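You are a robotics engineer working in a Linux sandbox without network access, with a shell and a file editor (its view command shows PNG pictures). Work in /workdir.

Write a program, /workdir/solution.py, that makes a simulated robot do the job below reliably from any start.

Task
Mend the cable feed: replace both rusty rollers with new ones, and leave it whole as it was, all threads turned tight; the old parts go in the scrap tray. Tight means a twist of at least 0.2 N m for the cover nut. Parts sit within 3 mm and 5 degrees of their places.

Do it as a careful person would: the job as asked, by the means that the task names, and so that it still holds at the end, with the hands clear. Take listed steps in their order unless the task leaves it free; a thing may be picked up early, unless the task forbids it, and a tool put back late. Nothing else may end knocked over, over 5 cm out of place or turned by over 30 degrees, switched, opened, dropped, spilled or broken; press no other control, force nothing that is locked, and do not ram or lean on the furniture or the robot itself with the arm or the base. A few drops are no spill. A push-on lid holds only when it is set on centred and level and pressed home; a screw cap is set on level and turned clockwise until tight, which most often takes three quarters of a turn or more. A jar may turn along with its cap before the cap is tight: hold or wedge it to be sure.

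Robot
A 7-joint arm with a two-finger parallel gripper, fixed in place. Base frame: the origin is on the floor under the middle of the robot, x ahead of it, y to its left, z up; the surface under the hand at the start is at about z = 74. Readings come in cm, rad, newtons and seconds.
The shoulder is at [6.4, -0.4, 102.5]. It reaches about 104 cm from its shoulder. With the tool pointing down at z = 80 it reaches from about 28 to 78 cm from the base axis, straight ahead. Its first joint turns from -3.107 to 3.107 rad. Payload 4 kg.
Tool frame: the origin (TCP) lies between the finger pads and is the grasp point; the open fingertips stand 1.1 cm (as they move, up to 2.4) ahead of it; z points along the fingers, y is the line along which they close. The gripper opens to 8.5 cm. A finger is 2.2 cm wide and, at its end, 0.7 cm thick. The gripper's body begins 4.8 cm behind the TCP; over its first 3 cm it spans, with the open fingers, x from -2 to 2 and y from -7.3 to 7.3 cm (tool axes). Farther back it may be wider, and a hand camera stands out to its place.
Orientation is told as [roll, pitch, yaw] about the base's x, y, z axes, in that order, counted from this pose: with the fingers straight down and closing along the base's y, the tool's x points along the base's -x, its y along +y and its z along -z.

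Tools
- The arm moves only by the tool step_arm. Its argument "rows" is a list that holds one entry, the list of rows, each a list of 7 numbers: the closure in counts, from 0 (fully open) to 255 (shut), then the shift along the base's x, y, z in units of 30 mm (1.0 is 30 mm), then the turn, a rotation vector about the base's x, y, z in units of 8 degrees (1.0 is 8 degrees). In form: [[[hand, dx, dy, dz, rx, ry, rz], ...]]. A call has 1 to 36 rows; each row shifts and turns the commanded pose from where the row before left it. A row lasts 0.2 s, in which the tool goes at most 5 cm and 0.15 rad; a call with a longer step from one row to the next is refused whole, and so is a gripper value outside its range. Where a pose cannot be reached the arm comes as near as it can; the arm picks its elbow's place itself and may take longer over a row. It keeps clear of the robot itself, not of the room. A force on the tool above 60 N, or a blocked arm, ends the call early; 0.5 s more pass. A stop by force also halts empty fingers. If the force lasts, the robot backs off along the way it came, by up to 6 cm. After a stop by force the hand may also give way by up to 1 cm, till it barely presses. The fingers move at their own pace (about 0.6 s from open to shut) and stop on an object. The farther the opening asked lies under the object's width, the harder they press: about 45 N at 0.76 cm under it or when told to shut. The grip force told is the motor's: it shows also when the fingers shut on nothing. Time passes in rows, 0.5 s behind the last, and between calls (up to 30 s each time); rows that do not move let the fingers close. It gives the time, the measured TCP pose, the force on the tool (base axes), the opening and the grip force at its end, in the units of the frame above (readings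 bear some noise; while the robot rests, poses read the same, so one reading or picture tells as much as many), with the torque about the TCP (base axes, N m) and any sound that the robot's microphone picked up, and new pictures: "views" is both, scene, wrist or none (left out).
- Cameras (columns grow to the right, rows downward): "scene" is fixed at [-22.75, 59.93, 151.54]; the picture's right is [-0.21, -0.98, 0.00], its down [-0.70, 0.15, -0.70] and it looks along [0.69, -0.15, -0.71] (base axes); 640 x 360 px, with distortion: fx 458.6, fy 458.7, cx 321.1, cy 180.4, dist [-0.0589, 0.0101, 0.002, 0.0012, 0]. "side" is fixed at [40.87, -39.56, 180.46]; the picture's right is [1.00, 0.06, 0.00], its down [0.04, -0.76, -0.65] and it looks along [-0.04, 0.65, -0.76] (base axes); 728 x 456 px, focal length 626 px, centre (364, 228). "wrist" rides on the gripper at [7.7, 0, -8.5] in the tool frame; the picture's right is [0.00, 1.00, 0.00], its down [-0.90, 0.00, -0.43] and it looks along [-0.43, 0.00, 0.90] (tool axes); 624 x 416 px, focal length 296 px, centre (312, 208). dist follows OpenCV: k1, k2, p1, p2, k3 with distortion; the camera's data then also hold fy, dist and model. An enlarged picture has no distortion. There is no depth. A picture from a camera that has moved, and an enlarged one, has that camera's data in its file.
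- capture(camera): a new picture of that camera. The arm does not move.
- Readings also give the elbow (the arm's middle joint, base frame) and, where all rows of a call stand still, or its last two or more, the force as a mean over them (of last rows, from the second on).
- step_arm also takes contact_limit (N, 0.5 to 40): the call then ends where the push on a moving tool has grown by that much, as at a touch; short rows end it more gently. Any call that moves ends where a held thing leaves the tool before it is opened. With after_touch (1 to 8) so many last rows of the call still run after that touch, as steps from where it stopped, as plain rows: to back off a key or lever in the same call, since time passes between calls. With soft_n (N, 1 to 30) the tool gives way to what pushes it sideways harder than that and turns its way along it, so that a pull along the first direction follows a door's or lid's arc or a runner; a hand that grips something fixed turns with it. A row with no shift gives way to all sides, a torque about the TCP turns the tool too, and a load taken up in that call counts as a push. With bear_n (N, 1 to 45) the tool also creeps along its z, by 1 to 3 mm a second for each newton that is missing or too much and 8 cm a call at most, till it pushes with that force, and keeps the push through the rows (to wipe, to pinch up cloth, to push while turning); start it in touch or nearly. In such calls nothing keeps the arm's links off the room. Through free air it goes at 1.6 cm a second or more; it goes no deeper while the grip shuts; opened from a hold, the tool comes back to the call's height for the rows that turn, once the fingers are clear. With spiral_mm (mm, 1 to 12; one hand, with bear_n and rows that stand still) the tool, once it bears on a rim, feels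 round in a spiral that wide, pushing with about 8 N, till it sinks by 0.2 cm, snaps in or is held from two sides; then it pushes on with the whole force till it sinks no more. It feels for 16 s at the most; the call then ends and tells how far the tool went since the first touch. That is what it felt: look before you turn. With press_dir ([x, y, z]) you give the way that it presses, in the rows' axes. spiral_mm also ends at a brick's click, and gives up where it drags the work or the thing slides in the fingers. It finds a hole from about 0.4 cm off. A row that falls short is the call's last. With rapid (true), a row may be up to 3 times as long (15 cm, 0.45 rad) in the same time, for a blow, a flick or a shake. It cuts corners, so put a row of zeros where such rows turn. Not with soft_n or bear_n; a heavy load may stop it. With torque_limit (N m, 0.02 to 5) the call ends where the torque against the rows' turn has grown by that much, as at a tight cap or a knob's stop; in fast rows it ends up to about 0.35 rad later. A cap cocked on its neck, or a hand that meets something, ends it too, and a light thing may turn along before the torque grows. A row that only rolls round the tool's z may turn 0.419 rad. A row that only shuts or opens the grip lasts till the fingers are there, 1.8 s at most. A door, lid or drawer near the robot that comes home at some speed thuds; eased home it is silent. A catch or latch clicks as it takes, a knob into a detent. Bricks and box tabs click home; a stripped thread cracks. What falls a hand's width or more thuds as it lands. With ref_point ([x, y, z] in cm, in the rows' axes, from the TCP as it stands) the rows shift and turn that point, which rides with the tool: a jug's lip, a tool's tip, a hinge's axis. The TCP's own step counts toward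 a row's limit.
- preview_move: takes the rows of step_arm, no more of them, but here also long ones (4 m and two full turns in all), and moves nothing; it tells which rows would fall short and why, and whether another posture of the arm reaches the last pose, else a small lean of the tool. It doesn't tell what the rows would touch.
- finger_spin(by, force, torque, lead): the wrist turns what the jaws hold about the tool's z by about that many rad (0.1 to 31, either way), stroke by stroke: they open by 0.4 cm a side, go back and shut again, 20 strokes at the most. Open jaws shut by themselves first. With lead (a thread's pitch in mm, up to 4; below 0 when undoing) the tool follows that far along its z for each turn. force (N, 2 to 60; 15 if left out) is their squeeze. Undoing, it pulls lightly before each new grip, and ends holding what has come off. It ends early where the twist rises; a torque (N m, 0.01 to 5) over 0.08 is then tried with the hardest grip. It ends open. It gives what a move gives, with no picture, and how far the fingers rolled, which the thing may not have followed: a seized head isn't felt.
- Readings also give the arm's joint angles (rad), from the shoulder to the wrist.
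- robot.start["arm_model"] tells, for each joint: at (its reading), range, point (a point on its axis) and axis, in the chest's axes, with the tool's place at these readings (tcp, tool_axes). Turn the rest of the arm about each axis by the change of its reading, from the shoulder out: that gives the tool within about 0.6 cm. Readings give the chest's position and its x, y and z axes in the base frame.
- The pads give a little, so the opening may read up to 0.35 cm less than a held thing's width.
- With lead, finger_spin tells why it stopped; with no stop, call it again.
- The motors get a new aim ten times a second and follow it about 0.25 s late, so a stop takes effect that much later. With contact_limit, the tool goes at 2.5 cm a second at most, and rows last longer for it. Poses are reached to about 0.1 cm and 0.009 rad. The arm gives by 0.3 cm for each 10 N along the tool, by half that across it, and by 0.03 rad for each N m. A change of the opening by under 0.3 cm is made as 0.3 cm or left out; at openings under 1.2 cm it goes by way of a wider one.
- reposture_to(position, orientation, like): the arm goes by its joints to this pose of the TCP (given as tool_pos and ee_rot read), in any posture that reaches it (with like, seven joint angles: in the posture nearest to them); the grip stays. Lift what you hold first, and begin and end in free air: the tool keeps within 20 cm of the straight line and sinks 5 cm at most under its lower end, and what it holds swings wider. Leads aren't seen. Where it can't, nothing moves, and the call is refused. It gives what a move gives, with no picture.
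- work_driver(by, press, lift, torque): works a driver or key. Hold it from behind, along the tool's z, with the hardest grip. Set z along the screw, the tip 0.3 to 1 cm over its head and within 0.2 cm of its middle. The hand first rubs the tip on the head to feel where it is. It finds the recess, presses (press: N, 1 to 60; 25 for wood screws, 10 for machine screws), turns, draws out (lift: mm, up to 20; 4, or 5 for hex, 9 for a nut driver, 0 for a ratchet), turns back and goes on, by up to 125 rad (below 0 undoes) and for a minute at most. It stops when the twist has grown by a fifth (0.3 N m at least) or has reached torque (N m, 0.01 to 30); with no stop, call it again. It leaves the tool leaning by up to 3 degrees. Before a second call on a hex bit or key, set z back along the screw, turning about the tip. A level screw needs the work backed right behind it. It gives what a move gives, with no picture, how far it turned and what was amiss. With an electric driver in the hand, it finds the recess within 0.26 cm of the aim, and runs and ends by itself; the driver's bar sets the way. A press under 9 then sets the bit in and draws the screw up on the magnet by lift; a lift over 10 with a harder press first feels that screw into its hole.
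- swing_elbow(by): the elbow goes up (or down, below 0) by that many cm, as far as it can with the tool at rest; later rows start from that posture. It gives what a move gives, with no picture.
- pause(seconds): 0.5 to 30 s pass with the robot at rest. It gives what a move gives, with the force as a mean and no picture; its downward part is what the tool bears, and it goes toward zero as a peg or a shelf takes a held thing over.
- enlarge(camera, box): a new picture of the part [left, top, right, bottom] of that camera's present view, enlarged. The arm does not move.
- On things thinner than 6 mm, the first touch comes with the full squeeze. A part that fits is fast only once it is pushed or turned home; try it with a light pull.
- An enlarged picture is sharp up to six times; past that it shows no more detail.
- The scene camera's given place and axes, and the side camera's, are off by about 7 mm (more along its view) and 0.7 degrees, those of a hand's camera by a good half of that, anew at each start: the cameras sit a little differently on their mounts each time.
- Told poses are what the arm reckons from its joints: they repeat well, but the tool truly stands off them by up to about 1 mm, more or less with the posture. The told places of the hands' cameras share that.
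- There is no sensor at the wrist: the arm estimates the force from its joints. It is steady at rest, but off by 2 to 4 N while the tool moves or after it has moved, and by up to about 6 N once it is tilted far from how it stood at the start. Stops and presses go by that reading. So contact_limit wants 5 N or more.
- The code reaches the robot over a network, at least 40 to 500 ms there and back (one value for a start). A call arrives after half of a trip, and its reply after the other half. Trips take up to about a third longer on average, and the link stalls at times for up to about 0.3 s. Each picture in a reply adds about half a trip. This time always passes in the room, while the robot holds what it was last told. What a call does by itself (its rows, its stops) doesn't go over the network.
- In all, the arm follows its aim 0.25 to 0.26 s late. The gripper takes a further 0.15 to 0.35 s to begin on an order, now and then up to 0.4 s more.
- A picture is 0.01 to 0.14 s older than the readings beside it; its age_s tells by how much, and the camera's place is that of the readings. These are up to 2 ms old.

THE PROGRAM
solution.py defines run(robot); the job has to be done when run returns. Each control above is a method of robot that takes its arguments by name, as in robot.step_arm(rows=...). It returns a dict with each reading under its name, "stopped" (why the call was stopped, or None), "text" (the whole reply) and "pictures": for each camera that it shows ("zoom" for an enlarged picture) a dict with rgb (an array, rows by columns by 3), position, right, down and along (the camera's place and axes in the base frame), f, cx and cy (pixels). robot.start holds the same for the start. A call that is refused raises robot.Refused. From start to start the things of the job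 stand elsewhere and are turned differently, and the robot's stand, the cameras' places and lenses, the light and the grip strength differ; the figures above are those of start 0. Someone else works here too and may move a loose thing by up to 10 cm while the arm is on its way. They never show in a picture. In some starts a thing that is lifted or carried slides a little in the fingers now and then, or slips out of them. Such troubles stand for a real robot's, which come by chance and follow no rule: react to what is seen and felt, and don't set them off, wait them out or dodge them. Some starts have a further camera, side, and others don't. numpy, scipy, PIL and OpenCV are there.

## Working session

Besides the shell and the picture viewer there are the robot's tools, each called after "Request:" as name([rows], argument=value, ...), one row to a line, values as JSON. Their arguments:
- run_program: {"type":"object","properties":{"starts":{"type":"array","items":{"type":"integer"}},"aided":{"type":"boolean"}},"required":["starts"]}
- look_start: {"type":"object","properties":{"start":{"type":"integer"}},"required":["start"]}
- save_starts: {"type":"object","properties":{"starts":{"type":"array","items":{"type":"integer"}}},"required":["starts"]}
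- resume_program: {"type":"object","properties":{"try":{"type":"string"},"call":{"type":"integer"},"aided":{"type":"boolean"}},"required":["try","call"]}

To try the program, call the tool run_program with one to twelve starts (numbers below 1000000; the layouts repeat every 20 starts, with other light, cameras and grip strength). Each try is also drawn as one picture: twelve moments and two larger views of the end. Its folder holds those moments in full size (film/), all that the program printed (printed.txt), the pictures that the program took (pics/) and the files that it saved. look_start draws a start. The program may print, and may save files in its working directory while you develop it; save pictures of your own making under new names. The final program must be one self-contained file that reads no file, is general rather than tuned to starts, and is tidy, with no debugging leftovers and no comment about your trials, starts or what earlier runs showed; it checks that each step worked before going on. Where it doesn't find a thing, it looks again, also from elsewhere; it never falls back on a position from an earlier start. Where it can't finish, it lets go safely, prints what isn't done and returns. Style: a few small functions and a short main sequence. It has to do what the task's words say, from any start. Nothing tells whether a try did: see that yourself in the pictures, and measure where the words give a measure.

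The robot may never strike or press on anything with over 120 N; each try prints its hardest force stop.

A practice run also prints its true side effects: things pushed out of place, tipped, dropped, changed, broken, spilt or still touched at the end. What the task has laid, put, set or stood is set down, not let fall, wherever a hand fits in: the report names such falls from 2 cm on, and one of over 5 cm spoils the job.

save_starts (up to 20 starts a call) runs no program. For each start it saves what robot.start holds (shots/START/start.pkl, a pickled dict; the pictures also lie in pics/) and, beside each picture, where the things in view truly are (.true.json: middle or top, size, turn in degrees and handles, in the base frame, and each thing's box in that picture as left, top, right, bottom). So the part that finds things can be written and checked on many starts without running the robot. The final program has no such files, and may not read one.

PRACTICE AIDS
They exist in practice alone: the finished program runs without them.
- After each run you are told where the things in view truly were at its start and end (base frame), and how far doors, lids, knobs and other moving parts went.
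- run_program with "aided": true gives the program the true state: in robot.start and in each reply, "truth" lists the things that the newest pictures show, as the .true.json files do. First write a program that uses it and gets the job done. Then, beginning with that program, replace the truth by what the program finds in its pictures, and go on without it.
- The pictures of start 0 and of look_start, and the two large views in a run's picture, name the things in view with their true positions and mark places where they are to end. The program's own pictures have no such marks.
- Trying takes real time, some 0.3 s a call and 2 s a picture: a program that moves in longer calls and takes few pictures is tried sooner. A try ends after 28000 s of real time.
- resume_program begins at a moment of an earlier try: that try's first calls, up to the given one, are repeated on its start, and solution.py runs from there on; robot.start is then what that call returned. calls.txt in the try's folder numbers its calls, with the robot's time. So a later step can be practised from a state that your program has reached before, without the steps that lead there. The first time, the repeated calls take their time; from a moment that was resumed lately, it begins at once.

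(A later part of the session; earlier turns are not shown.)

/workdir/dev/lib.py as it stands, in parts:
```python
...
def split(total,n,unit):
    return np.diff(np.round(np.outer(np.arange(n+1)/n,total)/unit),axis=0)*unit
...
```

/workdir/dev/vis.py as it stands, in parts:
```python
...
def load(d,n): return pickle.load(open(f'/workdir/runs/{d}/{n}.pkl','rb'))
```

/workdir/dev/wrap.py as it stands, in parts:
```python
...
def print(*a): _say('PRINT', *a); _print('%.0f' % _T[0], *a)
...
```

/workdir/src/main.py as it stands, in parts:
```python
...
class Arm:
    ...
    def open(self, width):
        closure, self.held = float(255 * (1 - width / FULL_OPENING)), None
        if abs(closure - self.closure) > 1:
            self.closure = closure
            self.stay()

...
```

View /workdir/runs/032_start20000/film.png

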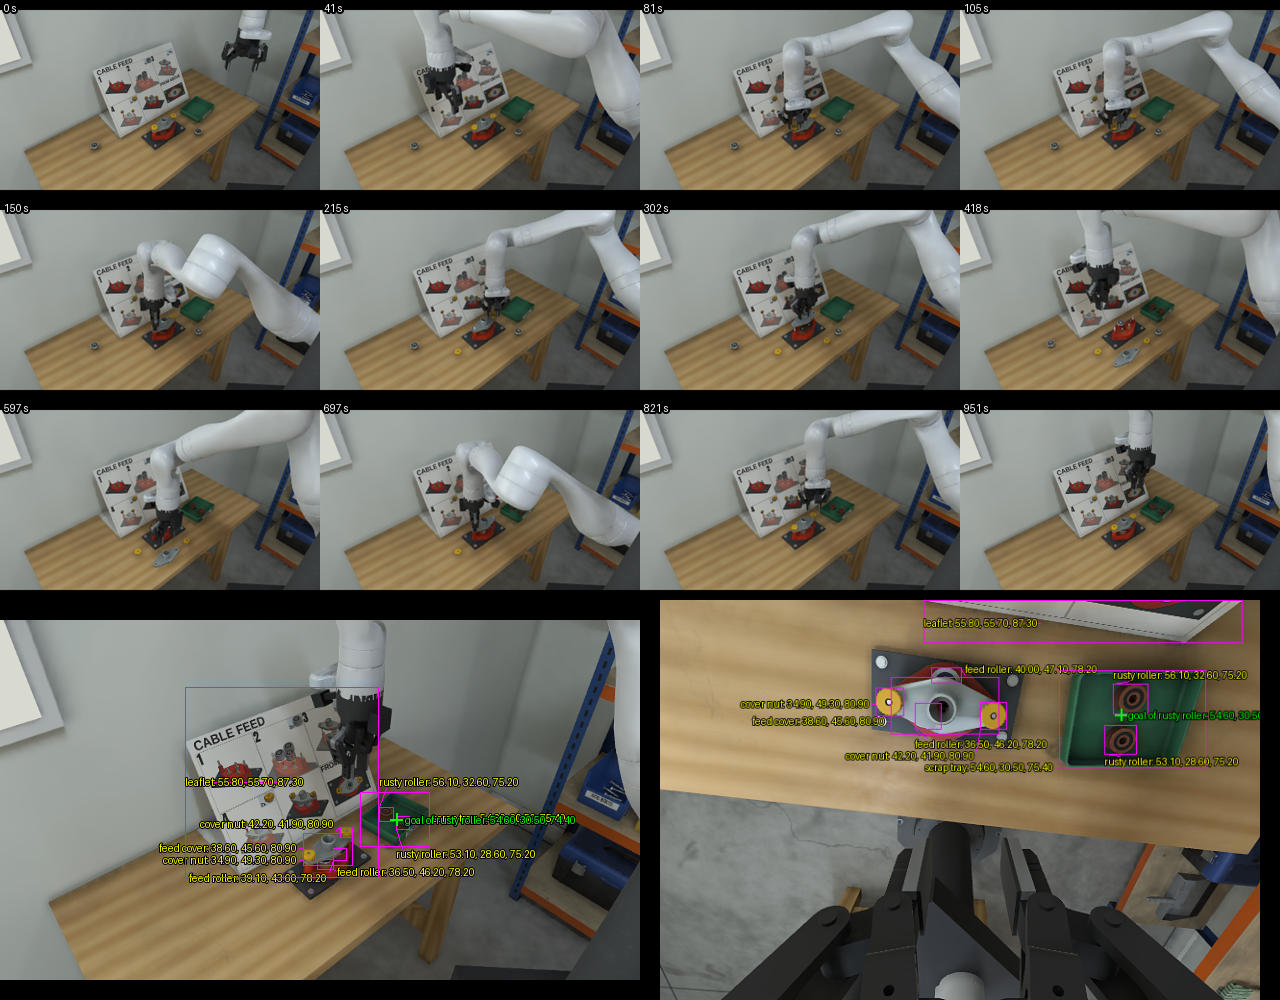

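View /workdir/runs/032_start23003/film.png

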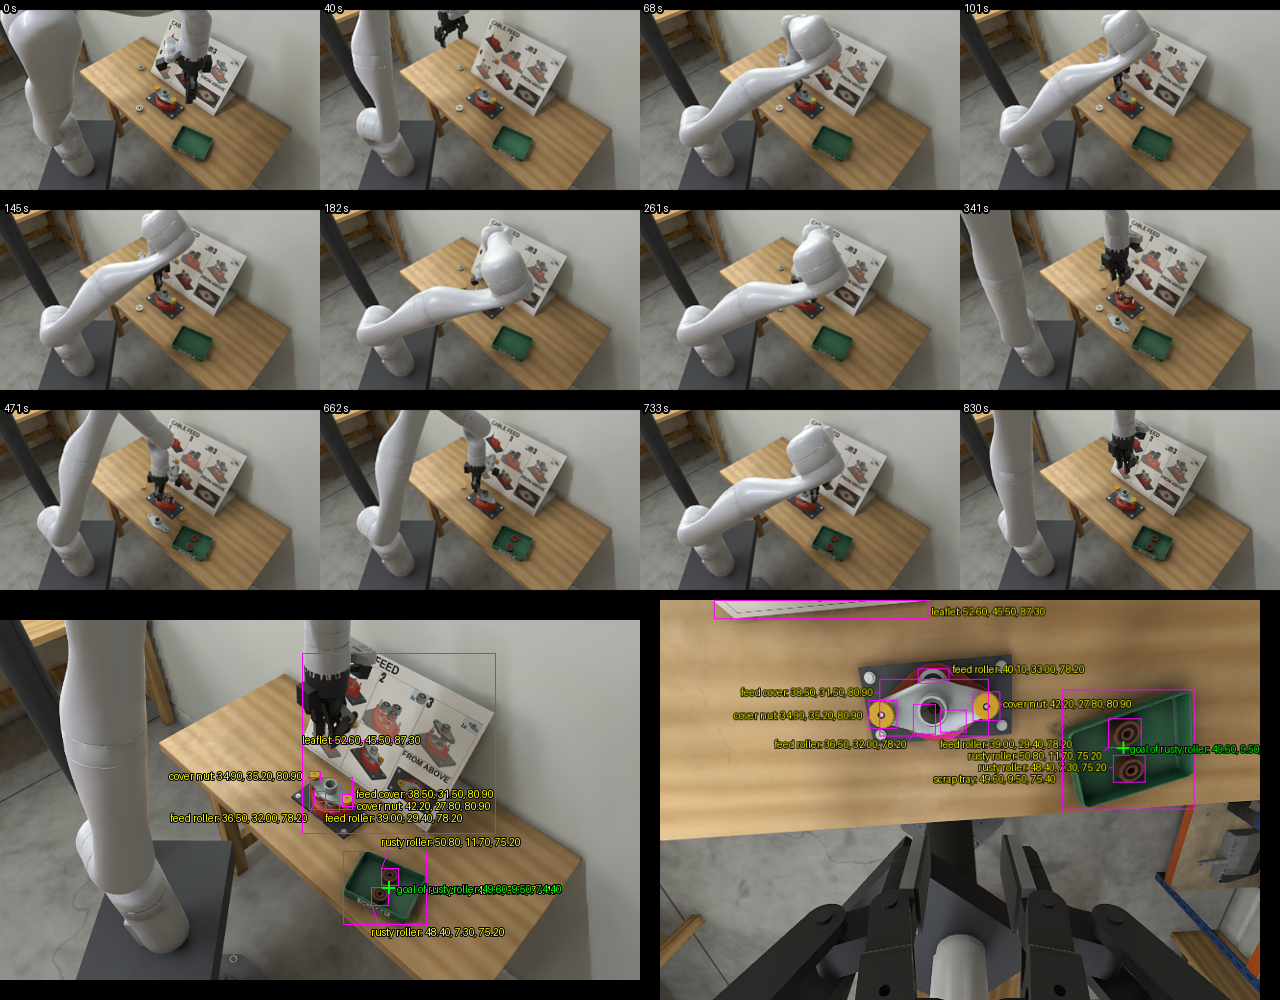

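Request:
run_program(starts=[32012,33013,34014,35015,36016,37017,38018,39019,40031,41044,42065,43090], aided=false)

```text
start 32012: the program ran to its end; ended at 834 s after 397 calls; force stops 0; side effects: none; picture: runs/033_start32012/film.png
truly, at the start (base frame, cm): feed roller middle [50.7, 43.6, 78.2], turned -45.0 degrees; feed roller middle [37.5, 46.1, 74.8], turned -106.0 degrees; feed roller middle [35.6, 56.0, 74.8], turned 68.0 degrees; feed cover middle [49.1, 42.1, 80.9], turned -45.0 degrees; cover nut middle [45.5, 45.8, 80.9], turned -45.0 degrees; cover nut middle [52.8, 38.4, 80.9], turned -45.0 degrees; rusty roller middle [47.1, 42.6, 78.2], turned -45.0 degrees; rusty roller middle [49.7, 40.0, 78.2], turned -45.0 degrees; scrap top [60.6, 26.0, 74.4], turned 36.0 degrees; scrap tray middle [60.6, 26.0, 75.4], turned 36.0 degrees
truly, at the end (base frame, cm): feed roller middle [50.7, 43.6, 78.2], turned -45.0 degrees; feed roller middle [49.7, 40.0, 78.2], turned -28.0 degrees; feed roller middle [47.1, 42.6, 78.2], turned -8.0 degrees; feed cover middle [49.2, 42.1, 80.9], turned -45.0 degrees; cover nut middle [52.8, 38.4, 80.9], turned -149.0 degrees; cover nut middle [45.5, 45.8, 80.9], turned -142.0 degrees; rusty roller middle [62.3, 24.0, 75.2], turned -88.0 degrees; rusty roller middle [59.3, 28.0, 75.2], turned 159.0 degrees; scrap top [60.6, 26.0, 74.4], turned 36.0 degrees; leaflet middle [64.5, 54.6, 87.3], turned -45.0 degrees; scrap tray middle [60.6, 26.0, 75.4], turned 36.0 degrees
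The feed is mended.

start 33013: the program ran to its end; ended at 881 s after 404 calls; force stops 0; side effects: none; picture: runs/033_start33013/film.png
truly, at the start (base frame, cm): feed roller middle [57.7, 36.5, 78.2], turned -45.0 degrees; feed roller middle [36.3, 44.0, 74.8], turned 152.0 degrees; feed roller middle [50.4, 46.8, 74.8], turned -161.0 degrees; feed cover middle [56.2, 35.0, 80.9], turned -45.0 degrees; cover nut middle [52.5, 38.7, 80.9], turned -45.0 degrees; cover nut middle [59.9, 31.3, 80.9], turned -45.0 degrees; rusty roller middle [54.1, 35.6, 78.2], turned -45.0 degrees; rusty roller middle [56.8, 32.9, 78.2], turned -45.0 degrees; scrap top [68.2, 18.2, 74.4], turned -62.0 degrees
truly, at the end (base frame, cm): feed roller middle [57.7, 36.5, 78.2], turned -45.0 degrees; feed roller middle [54.2, 35.6, 78.2], turned 64.0 degrees; feed roller middle [56.8, 33.0, 78.2], turned 47.0 degrees; feed cover middle [56.2, 35.1, 80.9], turned -45.0 degrees; cover nut middle [59.9, 31.3, 80.9], turned -142.0 degrees; cover nut middle [52.5, 38.7, 80.9], turned -129.0 degrees; rusty roller middle [70.4, 19.4, 75.2], turned -3.0 degrees; rusty roller middle [66.1, 17.1, 75.2], turned -120.0 degrees; scrap top [68.2, 18.2, 74.4], turned -62.0 degrees; leaflet middle [70.3, 49.1, 87.3], turned -45.0 degrees; scrap tray middle [68.2, 18.2, 75.4], turned -62.0 degrees
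The feed is mended.

start 34014: the program ran to its end; ended at 1242 s after 504 calls; force stops 0; side effects: none; picture: runs/033_start34014/film.png
truly, at the start (base frame, cm): feed roller middle [45.1, 58.9, 74.8], turned -135.0 degrees; feed roller middle [40.6, 41.0, 74.8], turned -23.0 degrees; feed cover middle [52.7, 45.6, 80.9], turned -45.0 degrees; cover nut middle [49.0, 49.3, 80.9], turned -45.0 degrees; cover nut middle [56.3, 41.9, 80.9], turned -45.0 degrees; rusty roller middle [50.6, 46.2, 78.2], turned -45.0 degrees; rusty roller middle [53.2, 43.5, 78.2], turned -45.0 degrees; scrap top [64.8, 27.9, 74.4], turned -44.0 degrees
truly, at the end (base frame, cm): feed roller middle [54.2, 47.1, 78.2], turned -45.0 degrees; feed roller middle [53.2, 43.6, 78.2], turned 129.0 degrees; feed roller middle [50.6, 46.1, 78.2], turned -91.0 degrees; feed cover middle [52.7, 45.7, 80.9], turned -45.0 degrees; cover nut middle [56.3, 41.9, 80.9], turned -152.0 degrees; cover nut middle [49.0, 49.3, 80.9], turned -45.0 degrees; rusty roller middle [63.2, 26.4, 75.2], turned 13.0 degrees; rusty roller middle [66.7, 29.9, 75.2], turned -105.0 degrees; scrap top [64.9, 28.1, 74.4], turned -45.0 degrees; leaflet middle [66.7, 58.8, 87.3], turned -44.0 degrees; scrap tray middle [64.9, 28.1, 75.4], turned -45.0 degrees
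take off a nut: the nut slipped out of the fingers
fit a new roller: the new roller slipped out of the fingers
fit the cover: the cover slipped out of the fingers
fit the cover: the cover sits askew in the fingers
fit the cover: the cover slipped out of the fingers
The feed is mended.

start 35015: the program ran to its end; ended at 831 s after 403 calls; force stops 0; side effects: none; picture: runs/033_start35015/film.png
truly, at the start (base frame, cm): feed roller middle [40.1, 33.0, 78.2], turned -45.0 degrees; feed roller middle [23.1, 34.2, 74.8], turned -94.0 degrees; feed roller middle [16.7, 49.1, 74.8], turned 108.0 degrees; feed cover middle [38.5, 31.5, 80.9], turned -45.0 degrees; cover nut middle [34.9, 35.1, 80.9], turned -45.0 degrees; cover nut middle [42.2, 27.8, 80.9], turned -45.0 degrees; rusty roller middle [36.5, 32.0, 78.2], turned -45.0 degrees; rusty roller middle [39.1, 29.4, 78.2], turned -45.0 degrees; scrap top [49.8, 16.0, 74.4], turned -65.0 degrees; leaflet middle [51.8, 46.4, 87.3], turned -44.0 degrees; scrap tray middle [49.8, 16.0, 75.4], turned -65.0 degrees
truly, at the end (base frame, cm): feed roller middle [40.1, 33.0, 78.2], turned -45.0 degrees; feed roller middle [36.4, 32.0, 78.2], turned -172.0 degrees; feed roller middle [39.1, 29.4, 78.2], turned 135.0 degrees; feed cover middle [38.5, 31.5, 80.9], turned -45.0 degrees; cover nut middle [42.2, 27.8, 80.9], turned -136.0 degrees; cover nut middle [34.9, 35.2, 80.9], turned -136.0 degrees; rusty roller middle [47.6, 15.0, 75.2], turned -7.0 degrees; rusty roller middle [52.1, 17.0, 75.2], turned -123.0 degrees; scrap top [49.8, 16.0, 74.4], turned -65.0 degrees; leaflet middle [51.8, 46.4, 87.3], turned -44.0 degrees; scrap tray middle [49.8, 16.0, 75.4], turned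 -65.0 degrees
The feed is mended.

start 36016: the program ran to its end; ended at 903 s after 398 calls; force stops 0; side effects: none; picture: runs/033_start36016/film.png
truly, at the start (base frame, cm): feed roller middle [51.0, 26.0, 74.8], turned 81.0 degrees; feed roller middle [36.6, 38.3, 74.8], turned -7.0 degrees; feed cover middle [52.7, 38.5, 80.9], turned -45.0 degrees; cover nut middle [49.0, 42.2, 80.9], turned -45.0 degrees; cover nut middle [56.3, 34.9, 80.9], turned -45.0 degrees; rusty roller middle [50.6, 39.1, 78.2], turned -45.0 degrees; rusty roller middle [53.2, 36.5, 78.2], turned -45.0 degrees; scrap top [67.0, 16.3, 74.4], turned -71.0 degrees; scrap tray middle [67.0, 16.3, 75.4], turned -71.0 degrees
truly, at the end (base frame, cm): feed roller middle [54.2, 40.1, 78.2], turned -45.0 degrees; feed roller middle [50.6, 39.1, 78.2], turned 37.0 degrees; feed roller middle [53.2, 36.4, 78.2], turned 46.0 degrees; feed cover middle [52.7, 38.6, 80.9], turned -45.0 degrees; cover nut middle [56.3, 34.9, 80.9], turned -145.0 degrees; cover nut middle [49.0, 42.2, 80.9], turned -134.0 degrees; rusty roller middle [64.7, 15.6, 75.2], turned -14.0 degrees; rusty roller middle [69.4, 17.1, 75.2], turned -129.0 degrees; scrap top [67.0, 16.3, 74.4], turned -71.0 degrees; leaflet middle [65.0, 54.0, 87.3], turned -47.0 degrees; scrap tray middle [67.0, 16.3, 75.4], turned -71.0 degrees
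The feed is mended.

start 37017: the program ran to its end; ended at 886 s after 401 calls; force stops 0; side effects: none; picture: runs/033_start37017/film.png
truly, at the start (base frame, cm): feed roller middle [50.7, 29.5, 78.2], turned -45.0 degrees; feed roller middle [42.7, 59.3, 74.8], turned 167.0 degrees; feed roller middle [32.8, 49.2, 74.8], turned 2.0 degrees; feed cover middle [49.1, 27.9, 80.9], turned -45.0 degrees; cover nut middle [45.5, 31.6, 80.9], turned -45.0 degrees; cover nut middle [52.8, 24.3, 80.9], turned -45.0 degrees; rusty roller middle [47.1, 28.5, 78.2], turned -45.0 degrees; rusty roller middle [49.7, 25.9, 78.2], turned -45.0 degrees; scrap top [66.5, 7.1, 74.4], turned -25.0 degrees
truly, at the end (base frame, cm): feed roller middle [50.7, 29.5, 78.2], turned -45.0 degrees; feed roller middle [47.0, 28.5, 78.2], turned -153.0 degrees; feed roller middle [49.7, 25.9, 78.2], turned 46.0 degrees; feed cover middle [49.2, 27.9, 80.9], turned -45.0 degrees; cover nut middle [52.8, 24.3, 80.9], turned -129.0 degrees; cover nut middle [45.5, 31.6, 80.9], turned -126.0 degrees; rusty roller middle [67.7, 9.5, 75.2], turned 32.0 degrees; rusty roller middle [65.6, 4.8, 75.2], turned -84.0 degrees; scrap top [66.6, 7.1, 74.4], turned -25.0 degrees; leaflet middle [65.8, 38.2, 87.3], turned -45.0 degrees; scrap tray middle [66.6, 7.1, 75.4], turned -25.0 degrees
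The feed is mended.

start 38018: the program ran to its end; ended at 905 s after 401 calls; force stops 0; side effects: none; picture: runs/033_start38018/film.png
truly, at the start (base frame, cm): feed roller middle [32.3, 53.1, 74.8], turned -88.0 degrees; feed roller middle [24.4, 61.6, 74.8], turned -161.0 degrees; feed cover middle [45.6, 38.5, 80.9], turned -45.0 degrees; cover nut middle [41.9, 42.2, 80.9], turned -45.0 degrees; cover nut middle [49.3, 34.9, 80.9], turned -45.0 degrees; rusty roller middle [43.5, 39.1, 78.2], turned -45.0 degrees; rusty roller middle [46.2, 36.5, 78.2], turned -45.0 degrees; scrap top [53.4, 22.5, 74.4], turned -6.0 degrees; scrap tray middle [53.4, 22.5, 75.4], turned -6.0 degrees
truly, at the end (base frame, cm): feed roller middle [47.1, 40.1, 78.2], turned -45.0 degrees; feed roller middle [46.1, 36.5, 78.2], turned -51.0 degrees; feed roller middle [43.6, 39.1, 78.2], turned -114.0 degrees; feed cover middle [45.6, 38.6, 80.9], turned -45.0 degrees; cover nut middle [49.3, 34.9, 80.9], turned -149.0 degrees; cover nut middle [41.9, 42.2, 80.9], turned -140.0 degrees; rusty roller middle [53.7, 25.1, 75.2], turned 53.0 degrees; rusty roller middle [53.2, 20.1, 75.2], turned -66.0 degrees; scrap top [53.4, 22.6, 74.4], turned -6.0 degrees; leaflet middle [59.6, 52.6, 87.3], turned -45.0 degrees; scrap tray middle [53.4, 22.6, 75.4], turned -6.0 degrees
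The feed is mended.

start 39019: the program ran to its end; ended at 880 s after 409 calls; force stops 0; side effects: none; picture: runs/033_start39019/film.png
truly, at the start (base frame, cm): feed roller middle [53.1, 25.0, 74.8], turned -9.0 degrees; feed roller middle [44.6, 33.3, 74.8], turned -61.0 degrees; feed cover middle [56.2, 35.0, 80.9], turned -45.0 degrees; cover nut middle [52.5, 38.7, 80.9], turned -45.0 degrees; cover nut middle [59.9, 31.3, 80.9], turned -45.0 degrees; rusty roller middle [54.1, 35.6, 78.2], turned -45.0 degrees; rusty roller middle [56.8, 32.9, 78.2], turned -45.0 degrees; scrap top [75.1, 14.5, 74.4], turned -50.0 degrees; leaflet middle [69.5, 49.2, 87.3], turned -45.0 degrees
truly, at the end (base frame, cm): feed roller middle [57.7, 36.5, 78.2], turned -45.0 degrees; feed roller middle [54.2, 35.6, 78.2], turned -51.0 degrees; feed roller middle [56.8, 32.9, 78.2], turned 3.0 degrees; feed cover middle [56.2, 35.1, 80.9], turned -45.0 degrees; cover nut middle [59.9, 31.3, 80.9], turned -171.0 degrees; cover nut middle [52.5, 38.7, 80.9], turned -130.0 degrees; rusty roller middle [73.1, 12.9, 75.2], turned 8.0 degrees; rusty roller middle [77.1, 16.2, 75.2], turned -109.0 degrees; scrap top [75.1, 14.5, 74.4], turned -50.0 degrees; leaflet middle [69.5, 49.2, 87.3], turned -45.0 degrees; scrap tray middle [75.1, 14.5, 75.4], turned -50.0 degrees
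The feed is mended.

start 40031: the program ran to its end; ended at 1011 s after 409 calls; force stops 0; side effects: none; picture: runs/033_start40031/film.png
truly, at the start (base frame, cm): feed roller middle [40.0, 40.1, 78.2], turned -45.0 degrees; feed roller middle [33.7, 26.6, 74.8], turned 162.0 degrees; feed roller middle [26.5, 52.4, 74.8], turned -134.0 degrees; feed cover middle [38.5, 38.5, 80.9], turned -45.0 degrees; cover nut middle [34.9, 42.2, 80.9], turned -45.0 degrees; cover nut middle [42.2, 34.9, 80.9], turned -45.0 degrees; rusty roller middle [36.5, 39.1, 78.2], turned -45.0 degrees; rusty roller middle [39.1, 36.5, 78.2], turned -45.0 degrees; scrap top [59.8, 18.6, 74.4], turned -35.0 degrees; leaflet middle [50.7, 53.5, 87.3], turned -44.0 degrees
truly, at the end (base frame, cm): feed roller middle [40.0, 40.1, 78.2], turned -45.0 degrees; feed roller middle [36.5, 39.1, 78.2], turned 104.0 degrees; feed roller middle [39.1, 36.5, 78.2], turned -119.0 degrees; feed cover middle [38.6, 38.6, 80.9], turned -45.0 degrees; cover nut middle [42.2, 34.9, 80.9], turned -156.0 degrees; cover nut middle [34.9, 42.2, 80.9], turned -142.0 degrees; rusty roller middle [58.4, 16.5, 75.2], turned 24.0 degrees; rusty roller middle [61.3, 20.6, 75.2], turned -94.0 degrees; scrap top [59.8, 18.6, 74.4], turned -35.0 degrees; leaflet middle [50.7, 53.5, 87.3], turned -44.0 degrees; scrap tray middle [59.8, 18.6, 75.4], turned -35.0 degrees
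The feed is mended.

start 41044: the program ran to its end; ended at 971 s after 400 calls; force stops 0; side effects: none; picture: runs/033_start41044/film.png
truly, at the start (base frame, cm): feed roller middle [37.8, 64.4, 74.8], turned -72.0 degrees; feed roller middle [27.6, 59.1, 74.8], turned -69.0 degrees; feed cover middle [45.6, 52.7, 80.9], turned -45.0 degrees; cover nut middle [41.9, 56.4, 80.9], turned -45.0 degrees; cover nut middle [49.3, 49.0, 80.9], turned -45.0 degrees; rusty roller middle [43.5, 53.2, 78.2], turned -45.0 degrees; rusty roller middle [46.2, 50.6, 78.2], turned -45.0 degrees; scrap top [59.0, 30.2, 74.4], turned -35.0 degrees; scrap tray middle [59.0, 30.2, 75.4], turned -35.0 degrees
truly, at the end (base frame, cm): feed roller middle [47.1, 54.2, 78.2], turned -45.0 degrees; feed roller middle [43.5, 53.2, 78.2], turned 165.0 degrees; feed roller middle [46.1, 50.6, 78.2], turned -36.0 degrees; feed cover middle [45.7, 52.7, 80.9], turned -45.0 degrees; cover nut middle [49.3, 49.0, 80.9], turned -160.0 degrees; cover nut middle [41.9, 56.4, 80.9], turned -153.0 degrees; rusty roller middle [57.7, 28.2, 75.2], turned 23.0 degrees; rusty roller middle [60.6, 32.4, 75.2], turned -93.0 degrees; scrap top [59.0, 30.2, 74.4], turned -35.0 degrees; leaflet middle [59.6, 66.7, 87.3], turned -45.0 degrees; scrap tray middle [59.0, 30.2, 75.4], turned -35.0 degrees
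The feed is mended.

start 42065: the program ran to its end; ended at 854 s after 399 calls; force stops 0; side effects: none; picture: runs/033_start42065/film.png
truly, at the start (base frame, cm): feed roller middle [51.1, 52.5, 74.8], turned 57.0 degrees; feed roller middle [37.5, 56.5, 74.8], turned 155.0 degrees; feed cover middle [56.2, 42.1, 80.9], turned -45.0 degrees; cover nut middle [52.5, 45.8, 80.9], turned -45.0 degrees; cover nut middle [59.9, 38.4, 80.9], turned -45.0 degrees; rusty roller middle [54.1, 42.6, 78.2], turned -45.0 degrees; rusty roller middle [56.8, 40.0, 78.2], turned -45.0 degrees; scrap top [67.4, 28.4, 74.4], turned -61.0 degrees
truly, at the end (base frame, cm): feed roller middle [57.7, 43.6, 78.2], turned -45.0 degrees; feed roller middle [54.1, 42.6, 78.2], turned 132.0 degrees; feed roller middle [56.8, 40.0, 78.2], turned -162.0 degrees; feed cover middle [56.2, 42.1, 80.9], turned -45.0 degrees; cover nut middle [59.9, 38.4, 80.9], turned -143.0 degrees; cover nut middle [52.5, 45.8, 80.9], turned -136.0 degrees; rusty roller middle [65.3, 27.3, 75.2], turned -3.0 degrees; rusty roller middle [69.6, 29.6, 75.2], turned -120.0 degrees; scrap top [67.4, 28.4, 74.4], turned -61.0 degrees; leaflet middle [67.1, 58.7, 87.3], turned -47.0 degrees; scrap tray middle [67.4, 28.4, 75.4], turned -61.0 degrees
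The feed is mended.

start 43090: the program ran to its end; ended at 870 s after 407 calls; force stops 0; side effects: none; picture: runs/033_start43090/film.png
truly, at the start (base frame, cm): feed roller middle [52.0, 49.3, 74.8], turned 131.0 degrees; feed roller middle [60.7, 39.5, 74.8], turned 67.0 degrees; feed cover middle [52.7, 38.5, 80.9], turned -45.0 degrees; cover nut middle [49.0, 42.2, 80.9], turned -45.0 degrees; cover nut middle [56.3, 34.9, 80.9], turned -45.0 degrees; rusty roller middle [50.6, 39.1, 78.2], turned -45.0 degrees; rusty roller middle [53.2, 36.5, 78.2], turned -45.0 degrees; scrap top [66.1, 18.7, 74.4], turned -63.0 degrees; leaflet middle [66.1, 53.7, 87.3], turned -45.0 degrees
truly, at the end (base frame, cm): feed roller middle [54.2, 40.1, 78.2], turned -45.0 degrees; feed roller middle [53.2, 36.5, 78.2], turned -22.0 degrees; feed roller middle [50.6, 39.1, 78.2], turned 168.0 degrees; feed cover middle [52.7, 38.6, 80.9], turned -45.0 degrees; cover nut middle [56.3, 34.9, 80.9], turned -142.0 degrees; cover nut middle [49.0, 42.2, 80.9], turned -130.0 degrees; rusty roller middle [63.9, 17.7, 75.2], turned -4.0 degrees; rusty roller middle [68.4, 20.0, 75.2], turned -121.0 degrees; scrap top [66.1, 18.7, 74.4], turned -63.0 degrees; leaflet middle [66.1, 53.7, 87.3], turned -45.0 degrees; scrap tray middle [66.1, 18.7, 75.4], turned -63.0 degrees
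The feed is mended.
```

View /workdir/runs/033_start34014/film.png

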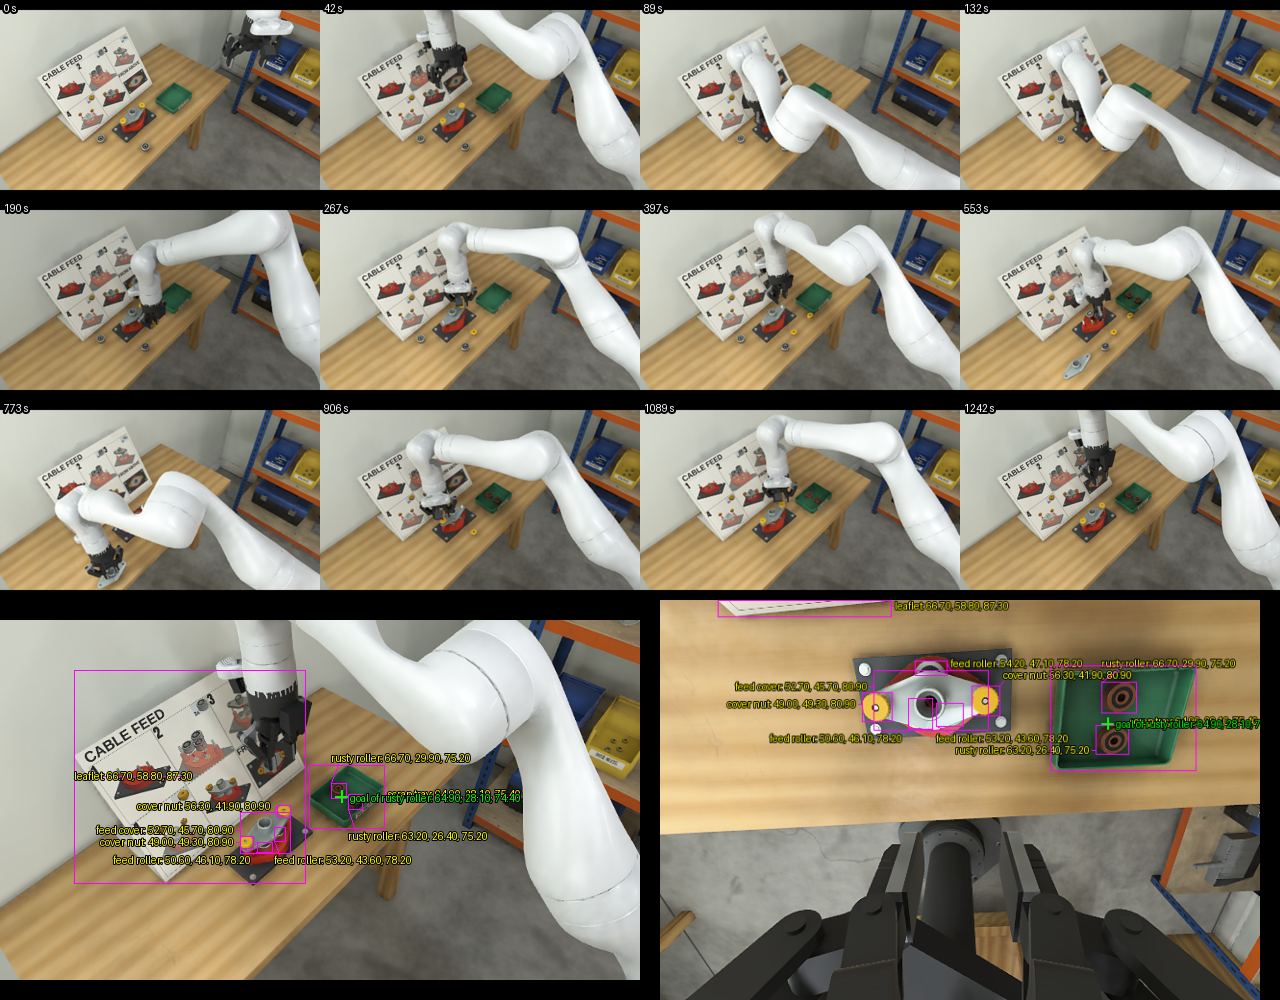

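```bash
cd /workdir && ls runs/033_start34014 && cat runs/033_start34014/printed.txt && cut -c1-200 runs/033_start34014/calls.txt | tail -100; cat dev/meas.py; cat dev/ms.py
```

```text
calls.txt
film
film.png
pics
printed.txt
solution.py
take off a nut: the nut slipped out of the fingers
fit a new roller: the new roller slipped out of the fingers
fit the cover: the cover slipped out of the fingers
fit the cover: the cover sits askew in the fingers
fit the cover: the cover slipped out of the fingers
The feed is mended.
405 956.4 s step_arm
406 957.9 s step_arm
407 963.0 s step_arm
408 964.1 s step_arm
409 965.5 s step_arm
410 970.7 s step_arm
411 972.0 s step_arm
412 977.1 s step_arm
413 978.6 s step_arm
414 983.8 s step_arm
415 985.2 s step_arm
416 990.5 s step_arm
417 991.6 s step_arm
418 993.1 s step_arm
419 998.3 s step_arm
420 999.8 s step_arm
421 1002.5 s step_arm
422 1003.9 s step_arm
423 1033.5 s finger_spin
424 1035.1 s step_arm
425 1036.5 s step_arm
426 1038.0 s step_arm
427 1039.6 s step_arm
428 1041.1 s step_arm
429 1042.4 s step_arm
430 1043.4 s step_arm
431 1044.5 s step_arm
432 1046.4 s step_arm
433 1048.1 s step_arm
434 1049.2 s step_arm
435 1050.7 s step_arm
436 1052.2 s step_arm
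437 1053.2 s step_arm
438 1056.4 s step_arm
439 1059.0 s step_arm
440 1060.5 s step_arm
441 1062.3 s step_arm
442 1063.5 s step_arm
443 1065.4 s step_arm
444 1066.5 s step_arm
445 1066.8 s enlarge
446 1068.9 s step_arm
447 1070.0 s step_arm
448 1072.8 s step_arm
449 1074.4 s step_arm
450 1075.8 s step_arm
451 1076.9 s step_arm
452 1078.0 s step_arm
453 1079.1 s step_arm
454 1083.7 s step_arm
455 1084.8 s step_arm
456 1085.9 s step_arm
457 1087.2 s step_arm
458 1089.3 s step_arm
459 1091.9 s step_arm
460 1093.0 s step_arm
461 1094.2 s step_arm
462 1095.8 s step_arm
463 1102.4 s step_arm
464 1103.8 s step_arm
465 1109.2 s step_arm
466 1110.2 s step_arm
467 1111.7 s step_arm
468 1116.9 s step_arm
469 1118.2 s step_arm
470 1123.4 s step_arm
471 1125.1 s step_arm
472 1130.3 s step_arm
473 1131.8 s step_arm
474 1137.0 s step_arm
475 1138.0 s step_arm
476 1139.5 s step_arm
477 1145.5 s step_arm
478 1147.8 s step_arm
479 1153.0 s step_arm
480 1154.4 s step_arm
481 1160.5 s step_arm
482 1162.7 s step_arm
483 1167.9 s step_arm
484 1169.4 s step_arm
485 1174.6 s step_arm
486 1176.1 s step_arm
487 1181.2 s step_arm
488 1182.3 s step_arm
489 1183.7 s step_arm
490 1189.0 s step_arm
491 1191.3 s step_arm
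492 1194.1 s step_arm
493 1195.5 s step_arm
494 1224.2 s finger_spin
495 1225.8 s step_arm
496 1227.2 s step_arm
497 1228.6 s step_arm
498 1231.0 s step_arm
499 1233.3 s step_arm
500 1234.5 s step_arm
501 1235.6 s step_arm
502 1236.7 s step_arm
503 1238.6 s step_arm
504 1241.7 s reposture_to

# ======== break-loose torque of the nuts as they stand
def _yaw(r, stud): return [(t['yaw'], t['centre'][2]) for t in r.get('truth') or [] if t['name'] == 'cover nut' and apart(np.array(t['centre']), stud) < 1]
def _curve(job, stud, step, n, label, reps=3):
    arm = job.arm; out = []; y0 = arm.yaw; robot = job.robot
    for k in range(n):
        r = arm.read(robot.step_arm(rows=[[[arm.closure, 0, 0, 0, 0, 0, step / 8]]]))
        m = [r['moment'][2]] + [arm.stay()['moment'][2] for _ in range(reps - 1)]
        out.append('%.0f:%.2f%s' % (arm.yaw - y0, np.mean(m), '(%d)' % _yaw(r, stud)[0][0] if _yaw(r, stud) else ''))
    _print(label, ' '.join(out))
def _run(robot):
    r = robot.step_arm(rows=[[[0, 0, 0, 0, 0, 0, 0]]], views='both'); robot.start = r
    job = Job(robot); job.find_feed(); arm = job.arm
    for side in (-1, 1):
        stud = job.stud(side)
        job.travel(stud, easy_yaw(stud)); top = job.nut_top(side); job.straddle(NUT, top, arm.yaw, gap=0.85)
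        _print('nut', stud.round(1), 'top over stud', (top - stud)[2].round(3))
        _curve(job, stud, -4, 2, 'open cw'); _curve(job, stud, 4, 2, 'open ccw')
        job.regrip_nut(stud, 0); arm.stay(views='wrist')
        _curve(job, stud, 2, 8, 'undo'); _curve(job, stud, 5, 10, 'undo'); _curve(job, stud, -8, 14, 'tighten', 1)
        arm.open(3.4)
    job.let_go()
import sys,cv2,glob,numpy as np
run,cols=sys.argv[1],int(sys.argv[2]); W=1872//cols if cols>3 else 624
ims=[]
for i in sys.argv[3].split(','):
    f=glob.glob(f'/workdir/runs/{run}/pics/{int(i):03d}_*.png')[0]
    im=cv2.resize(cv2.imread(f),(W,W*2//3),interpolation=cv2.INTER_AREA); cv2.putText(im,f'#{i}',(4,16),0,0.5,(0,255,255),1); ims.append(im)
while len(ims)%cols: ims.append(np.zeros_like(ims[0]))
cv2.imwrite('/workdir/tmp/m.png',np.vstack([np.hstack(ims[i:i+cols]) for i in range(0,len(ims),cols)]))
```

```bash
cd /workdir && diff <(sed -n '/def tighten_nut/,/def nut_tight/p' src/final_v1.py) <(sed -n '/def tighten_nut/,/def nut_tight/p' src/main.py) && echo same_tightening; cat dev/build.sh; ls runs/033_start34014/pics | grep png | tr '\n' ' '; echo; grep -n -v step_arm runs/033_start34014/calls.txt; python3 - <<'E'
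import json,glob
for f in sorted(glob.glob('/workdir/runs/033_start34014/pics/*.json')):
    d=json.load(open(f)); print(f.split('/')[-1], [round(x,1) for x in d.get('position',[])], end=' | ')
E
```

```text
same_tightening
#!/bin/bash
# usage: build.sh [extra file]
cd /workdir && cat src/main.py dev/wrap.py $1 > solution.py && python3 -c "import solution"
000_scene.png 000_side.png 000_wrist.png 003_wrist.png 005_wrist.png 008_wrist.png 010_wrist.png 013_wrist.png 016_wrist.png 018_wrist.png 021_wrist.png 024_wrist.png 027_wrist.png 030_wrist.png 034_wrist.png 092_zoom.png 100_wrist.png 102_wrist.png 106_wrist.png 159_wrist.png 161_wrist.png 163_wrist.png 166_wrist.png 168_wrist.png 170_wrist.png 173_wrist.png 183_zoom.png 192_wrist.png 194_wrist.png 196_wrist.png 198_wrist.png 207_wrist.png 210_zoom.png 219_wrist.png 221_wrist.png 230_wrist.png 233_zoom.png 241_wrist.png 245_wrist.png 249_wrist.png 258_zoom.png 267_wrist.png 270_wrist.png 273_wrist.png 284_wrist.png 286_wrist.png 288_wrist.png 291_wrist.png 293_wrist.png 295_wrist.png 297_wrist.png 301_wrist.png 304_wrist.png 312_zoom.png 321_wrist.png 324_wrist.png 327_wrist.png 338_wrist.png 342_wrist.png 344_wrist.png 347_wrist.png 355_zoom.png 358_zoom.png 366_wrist.png 371_wrist.png 374_wrist.png 377_wrist.png 388_wrist.png 391_wrist.png 393_wrist.png 396_wrist.png 404_zoom.png 412_wrist.png 415_wrist.png 418_wrist.png 426_zoom.png 434_wrist.png 437_wrist.png 484_wrist.png 487_wrist.png 490_wrist.png 498_zoom.png 506_wrist.png 509_wrist.png 558_wrist.png 
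1:1 8.2 s reposture_to
68:68 191.1 s enlarge
123:123 336.4 s reposture_to
147:147 415.2 s enlarge
172:172 461.1 s enlarge
193:193 499.2 s enlarge
217:217 544.7 s enlarge
239:239 584.9 s reposture_to
267:267 684.6 s enlarge
290:290 727.7 s reposture_to
308:308 759.3 s enlarge
311:311 768.3 s enlarge
321:321 786.8 s reposture_to
337:337 815.4 s reposture_to
355:355 846.5 s enlarge
376:376 883.7 s enlarge
423:423 1033.5 s finger_spin
445:445 1066.8 s enlarge
494:494 1224.2 s finger_spin
504:504 1241.7 s reposture_to
000_scene.json [-3.2, 35.9, 153.7] | 000_side.json [67.7, -31.1, 135.7] | 000_wrist.json [37.3, 10.2, 120.3] | 003_wrist.json [52.3, 42.5, 117.4] | 005_wrist.json [58.5, 51.5, 107.2] | 008_wrist.json [55.2, 38.7, 98.2] | 010_wrist.json [60.9, 46.1, 96.1] | 013_wrist.json [63.0, 47.2, 96.8] | 016_wrist.json [54.3, 55.9, 97.0] | 018_wrist.json [53.1, 53.7, 96.2] | 021_wrist.json [45.7, 48.1, 98.1] | 024_wrist.json [56.8, 49.9, 110.3] | 027_wrist.json [44.0, 51.5, 110.3] | 030_wrist.json [58.3, 37.0, 110.2] | 034_wrist.json [49.0, 41.8, 95.3] | 092_zoom.json [52.9, 43.1, 90.6] | 100_wrist.json [52.8, 43.1, 95.3] | 102_wrist.json [54.5, 54.8, 95.3] | 106_wrist.json [55.1, 34.6, 95.4] | 159_wrist.json [55.6, 27.9, 98.3] | 161_wrist.json [59.4, 39.9, 98.3] | 163_wrist.json [47.0, 39.5, 98.4] | 166_wrist.json [56.7, 23.0, 95.2] | 168_wrist.json [61.8, 34.6, 95.3] | 170_wrist.json [49.1, 35.3, 95.3] | 173_wrist.json [61.9, 47.5, 95.3] | 183_zoom.json [39.0, 57.3, 89.8] | 192_wrist.json [39.0, 57.3, 95.2] | 194_wrist.json [58.1, 51.2, 95.3] | 196_wrist.json [56.1, 49.1, 95.4] | 198_wrist.json [51.4, 51.1, 95.3] | 207_wrist.json [68.1, 31.6, 89.9] | 210_zoom.json [72.1, 35.5, 89.8] | 219_wrist.json [68.3, 31.4, 95.5] | 221_wrist.json [58.1, 44.5, 95.2] | 230_wrist.json [68.4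, 31.4, 89.8] | 233_zoom.json [68.7, 31.8, 89.8] | 241_wrist.json [68.3, 31.5, 95.3] | 245_wrist.json [37.9, 56.0, 95.2] | 249_wrist.json [38.1, 56.3, 89.5] | 258_zoom.json [51.4, 51.2, 95.2] | 267_wrist.json [51.5, 51.3, 95.3] | 270_wrist.json [45.6, 46.9, 95.4] | 273_wrist.json [45.6, 47.1, 89.4] | 284_wrist.json [44.4, 34.5, 98.4] | 286_wrist.json [45.6, 47.1, 98.2] | 288_wrist.json [33.4, 43.8, 98.4] | 291_wrist.json [44.5, 34.5, 95.3] | 293_wrist.json [45.7, 47.2, 95.4] | 295_wrist.json [33.5, 43.9, 95.3] | 297_wrist.json [58.1, 44.4, 95.3] | 301_wrist.json [45.7, 47.0, 95.3] | 304_wrist.json [45.6, 47.0, 89.5] | 312_zoom.json [58.1, 44.6, 95.3] | 321_wrist.json [58.2, 44.4, 95.3] | 324_wrist.json [39.0, 57.3, 95.3] | 327_wrist.json [39.0, 57.3, 90.3] | 338_wrist.json [58.2, 51.3, 95.5] | 342_wrist.json [56.7, 49.8, 110.4] | 344_wrist.json [46.4, 55.1, 95.3] | 347_wrist.json [48.1, 52.6, 90.3] | 355_zoom.json [58.2, 51.2, 95.3] | 358_zoom.json [35.0, 58.4, 89.9] | 366_wrist.json [35.9, 57.6, 95.3] | 371_wrist.json [58.2, 51.2, 95.4] | 374_wrist.json [35.1, 58.4, 95.3] | 377_wrist.json [34.9, 58.5, 90.3] | 388_wrist.json [58.2, 51.3, 95.3] | 391_wrist.json [56.7, 49.8, 110.3] | 393_wrist.json [34.9, 58.4, 95.3] | 396_wrist.json [34.9, 58.4, 90.3] | 404_zoom.json [58.2, 51.3, 95.3] | 412_wrist.json [58.2, 51.3, 95.3] | 415_wrist.json [62.9, 30.1, 95.3] | 418_wrist.json [63.0, 30.0, 89.4] | 426_zoom.json [54.5, 54.9, 95.3] | 434_wrist.json [54.4, 55.0, 95.4] | 437_wrist.json [41.6, 48.3, 95.3] | 484_wrist.json [56.4, 51.9, 95.3] | 487_wrist.json [52.8, 43.0, 95.4] | 490_wrist.json [52.8, 43.0, 89.5] | 498_zoom.json [61.9, 47.5, 95.3] | 506_wrist.json [62.0, 47.6, 95.2] | 509_wrist.json [48.8, 42.2, 95.3] | 558_wrist.json [64.1, 43.4, 95.3] | 
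```

```bash
cd /workdir && python3 dev/ms.py 033_start34014 4 92,100,106,159,166,173,327,338,342,344,347,355,366,377,388,393
```

```text
(no output)
```

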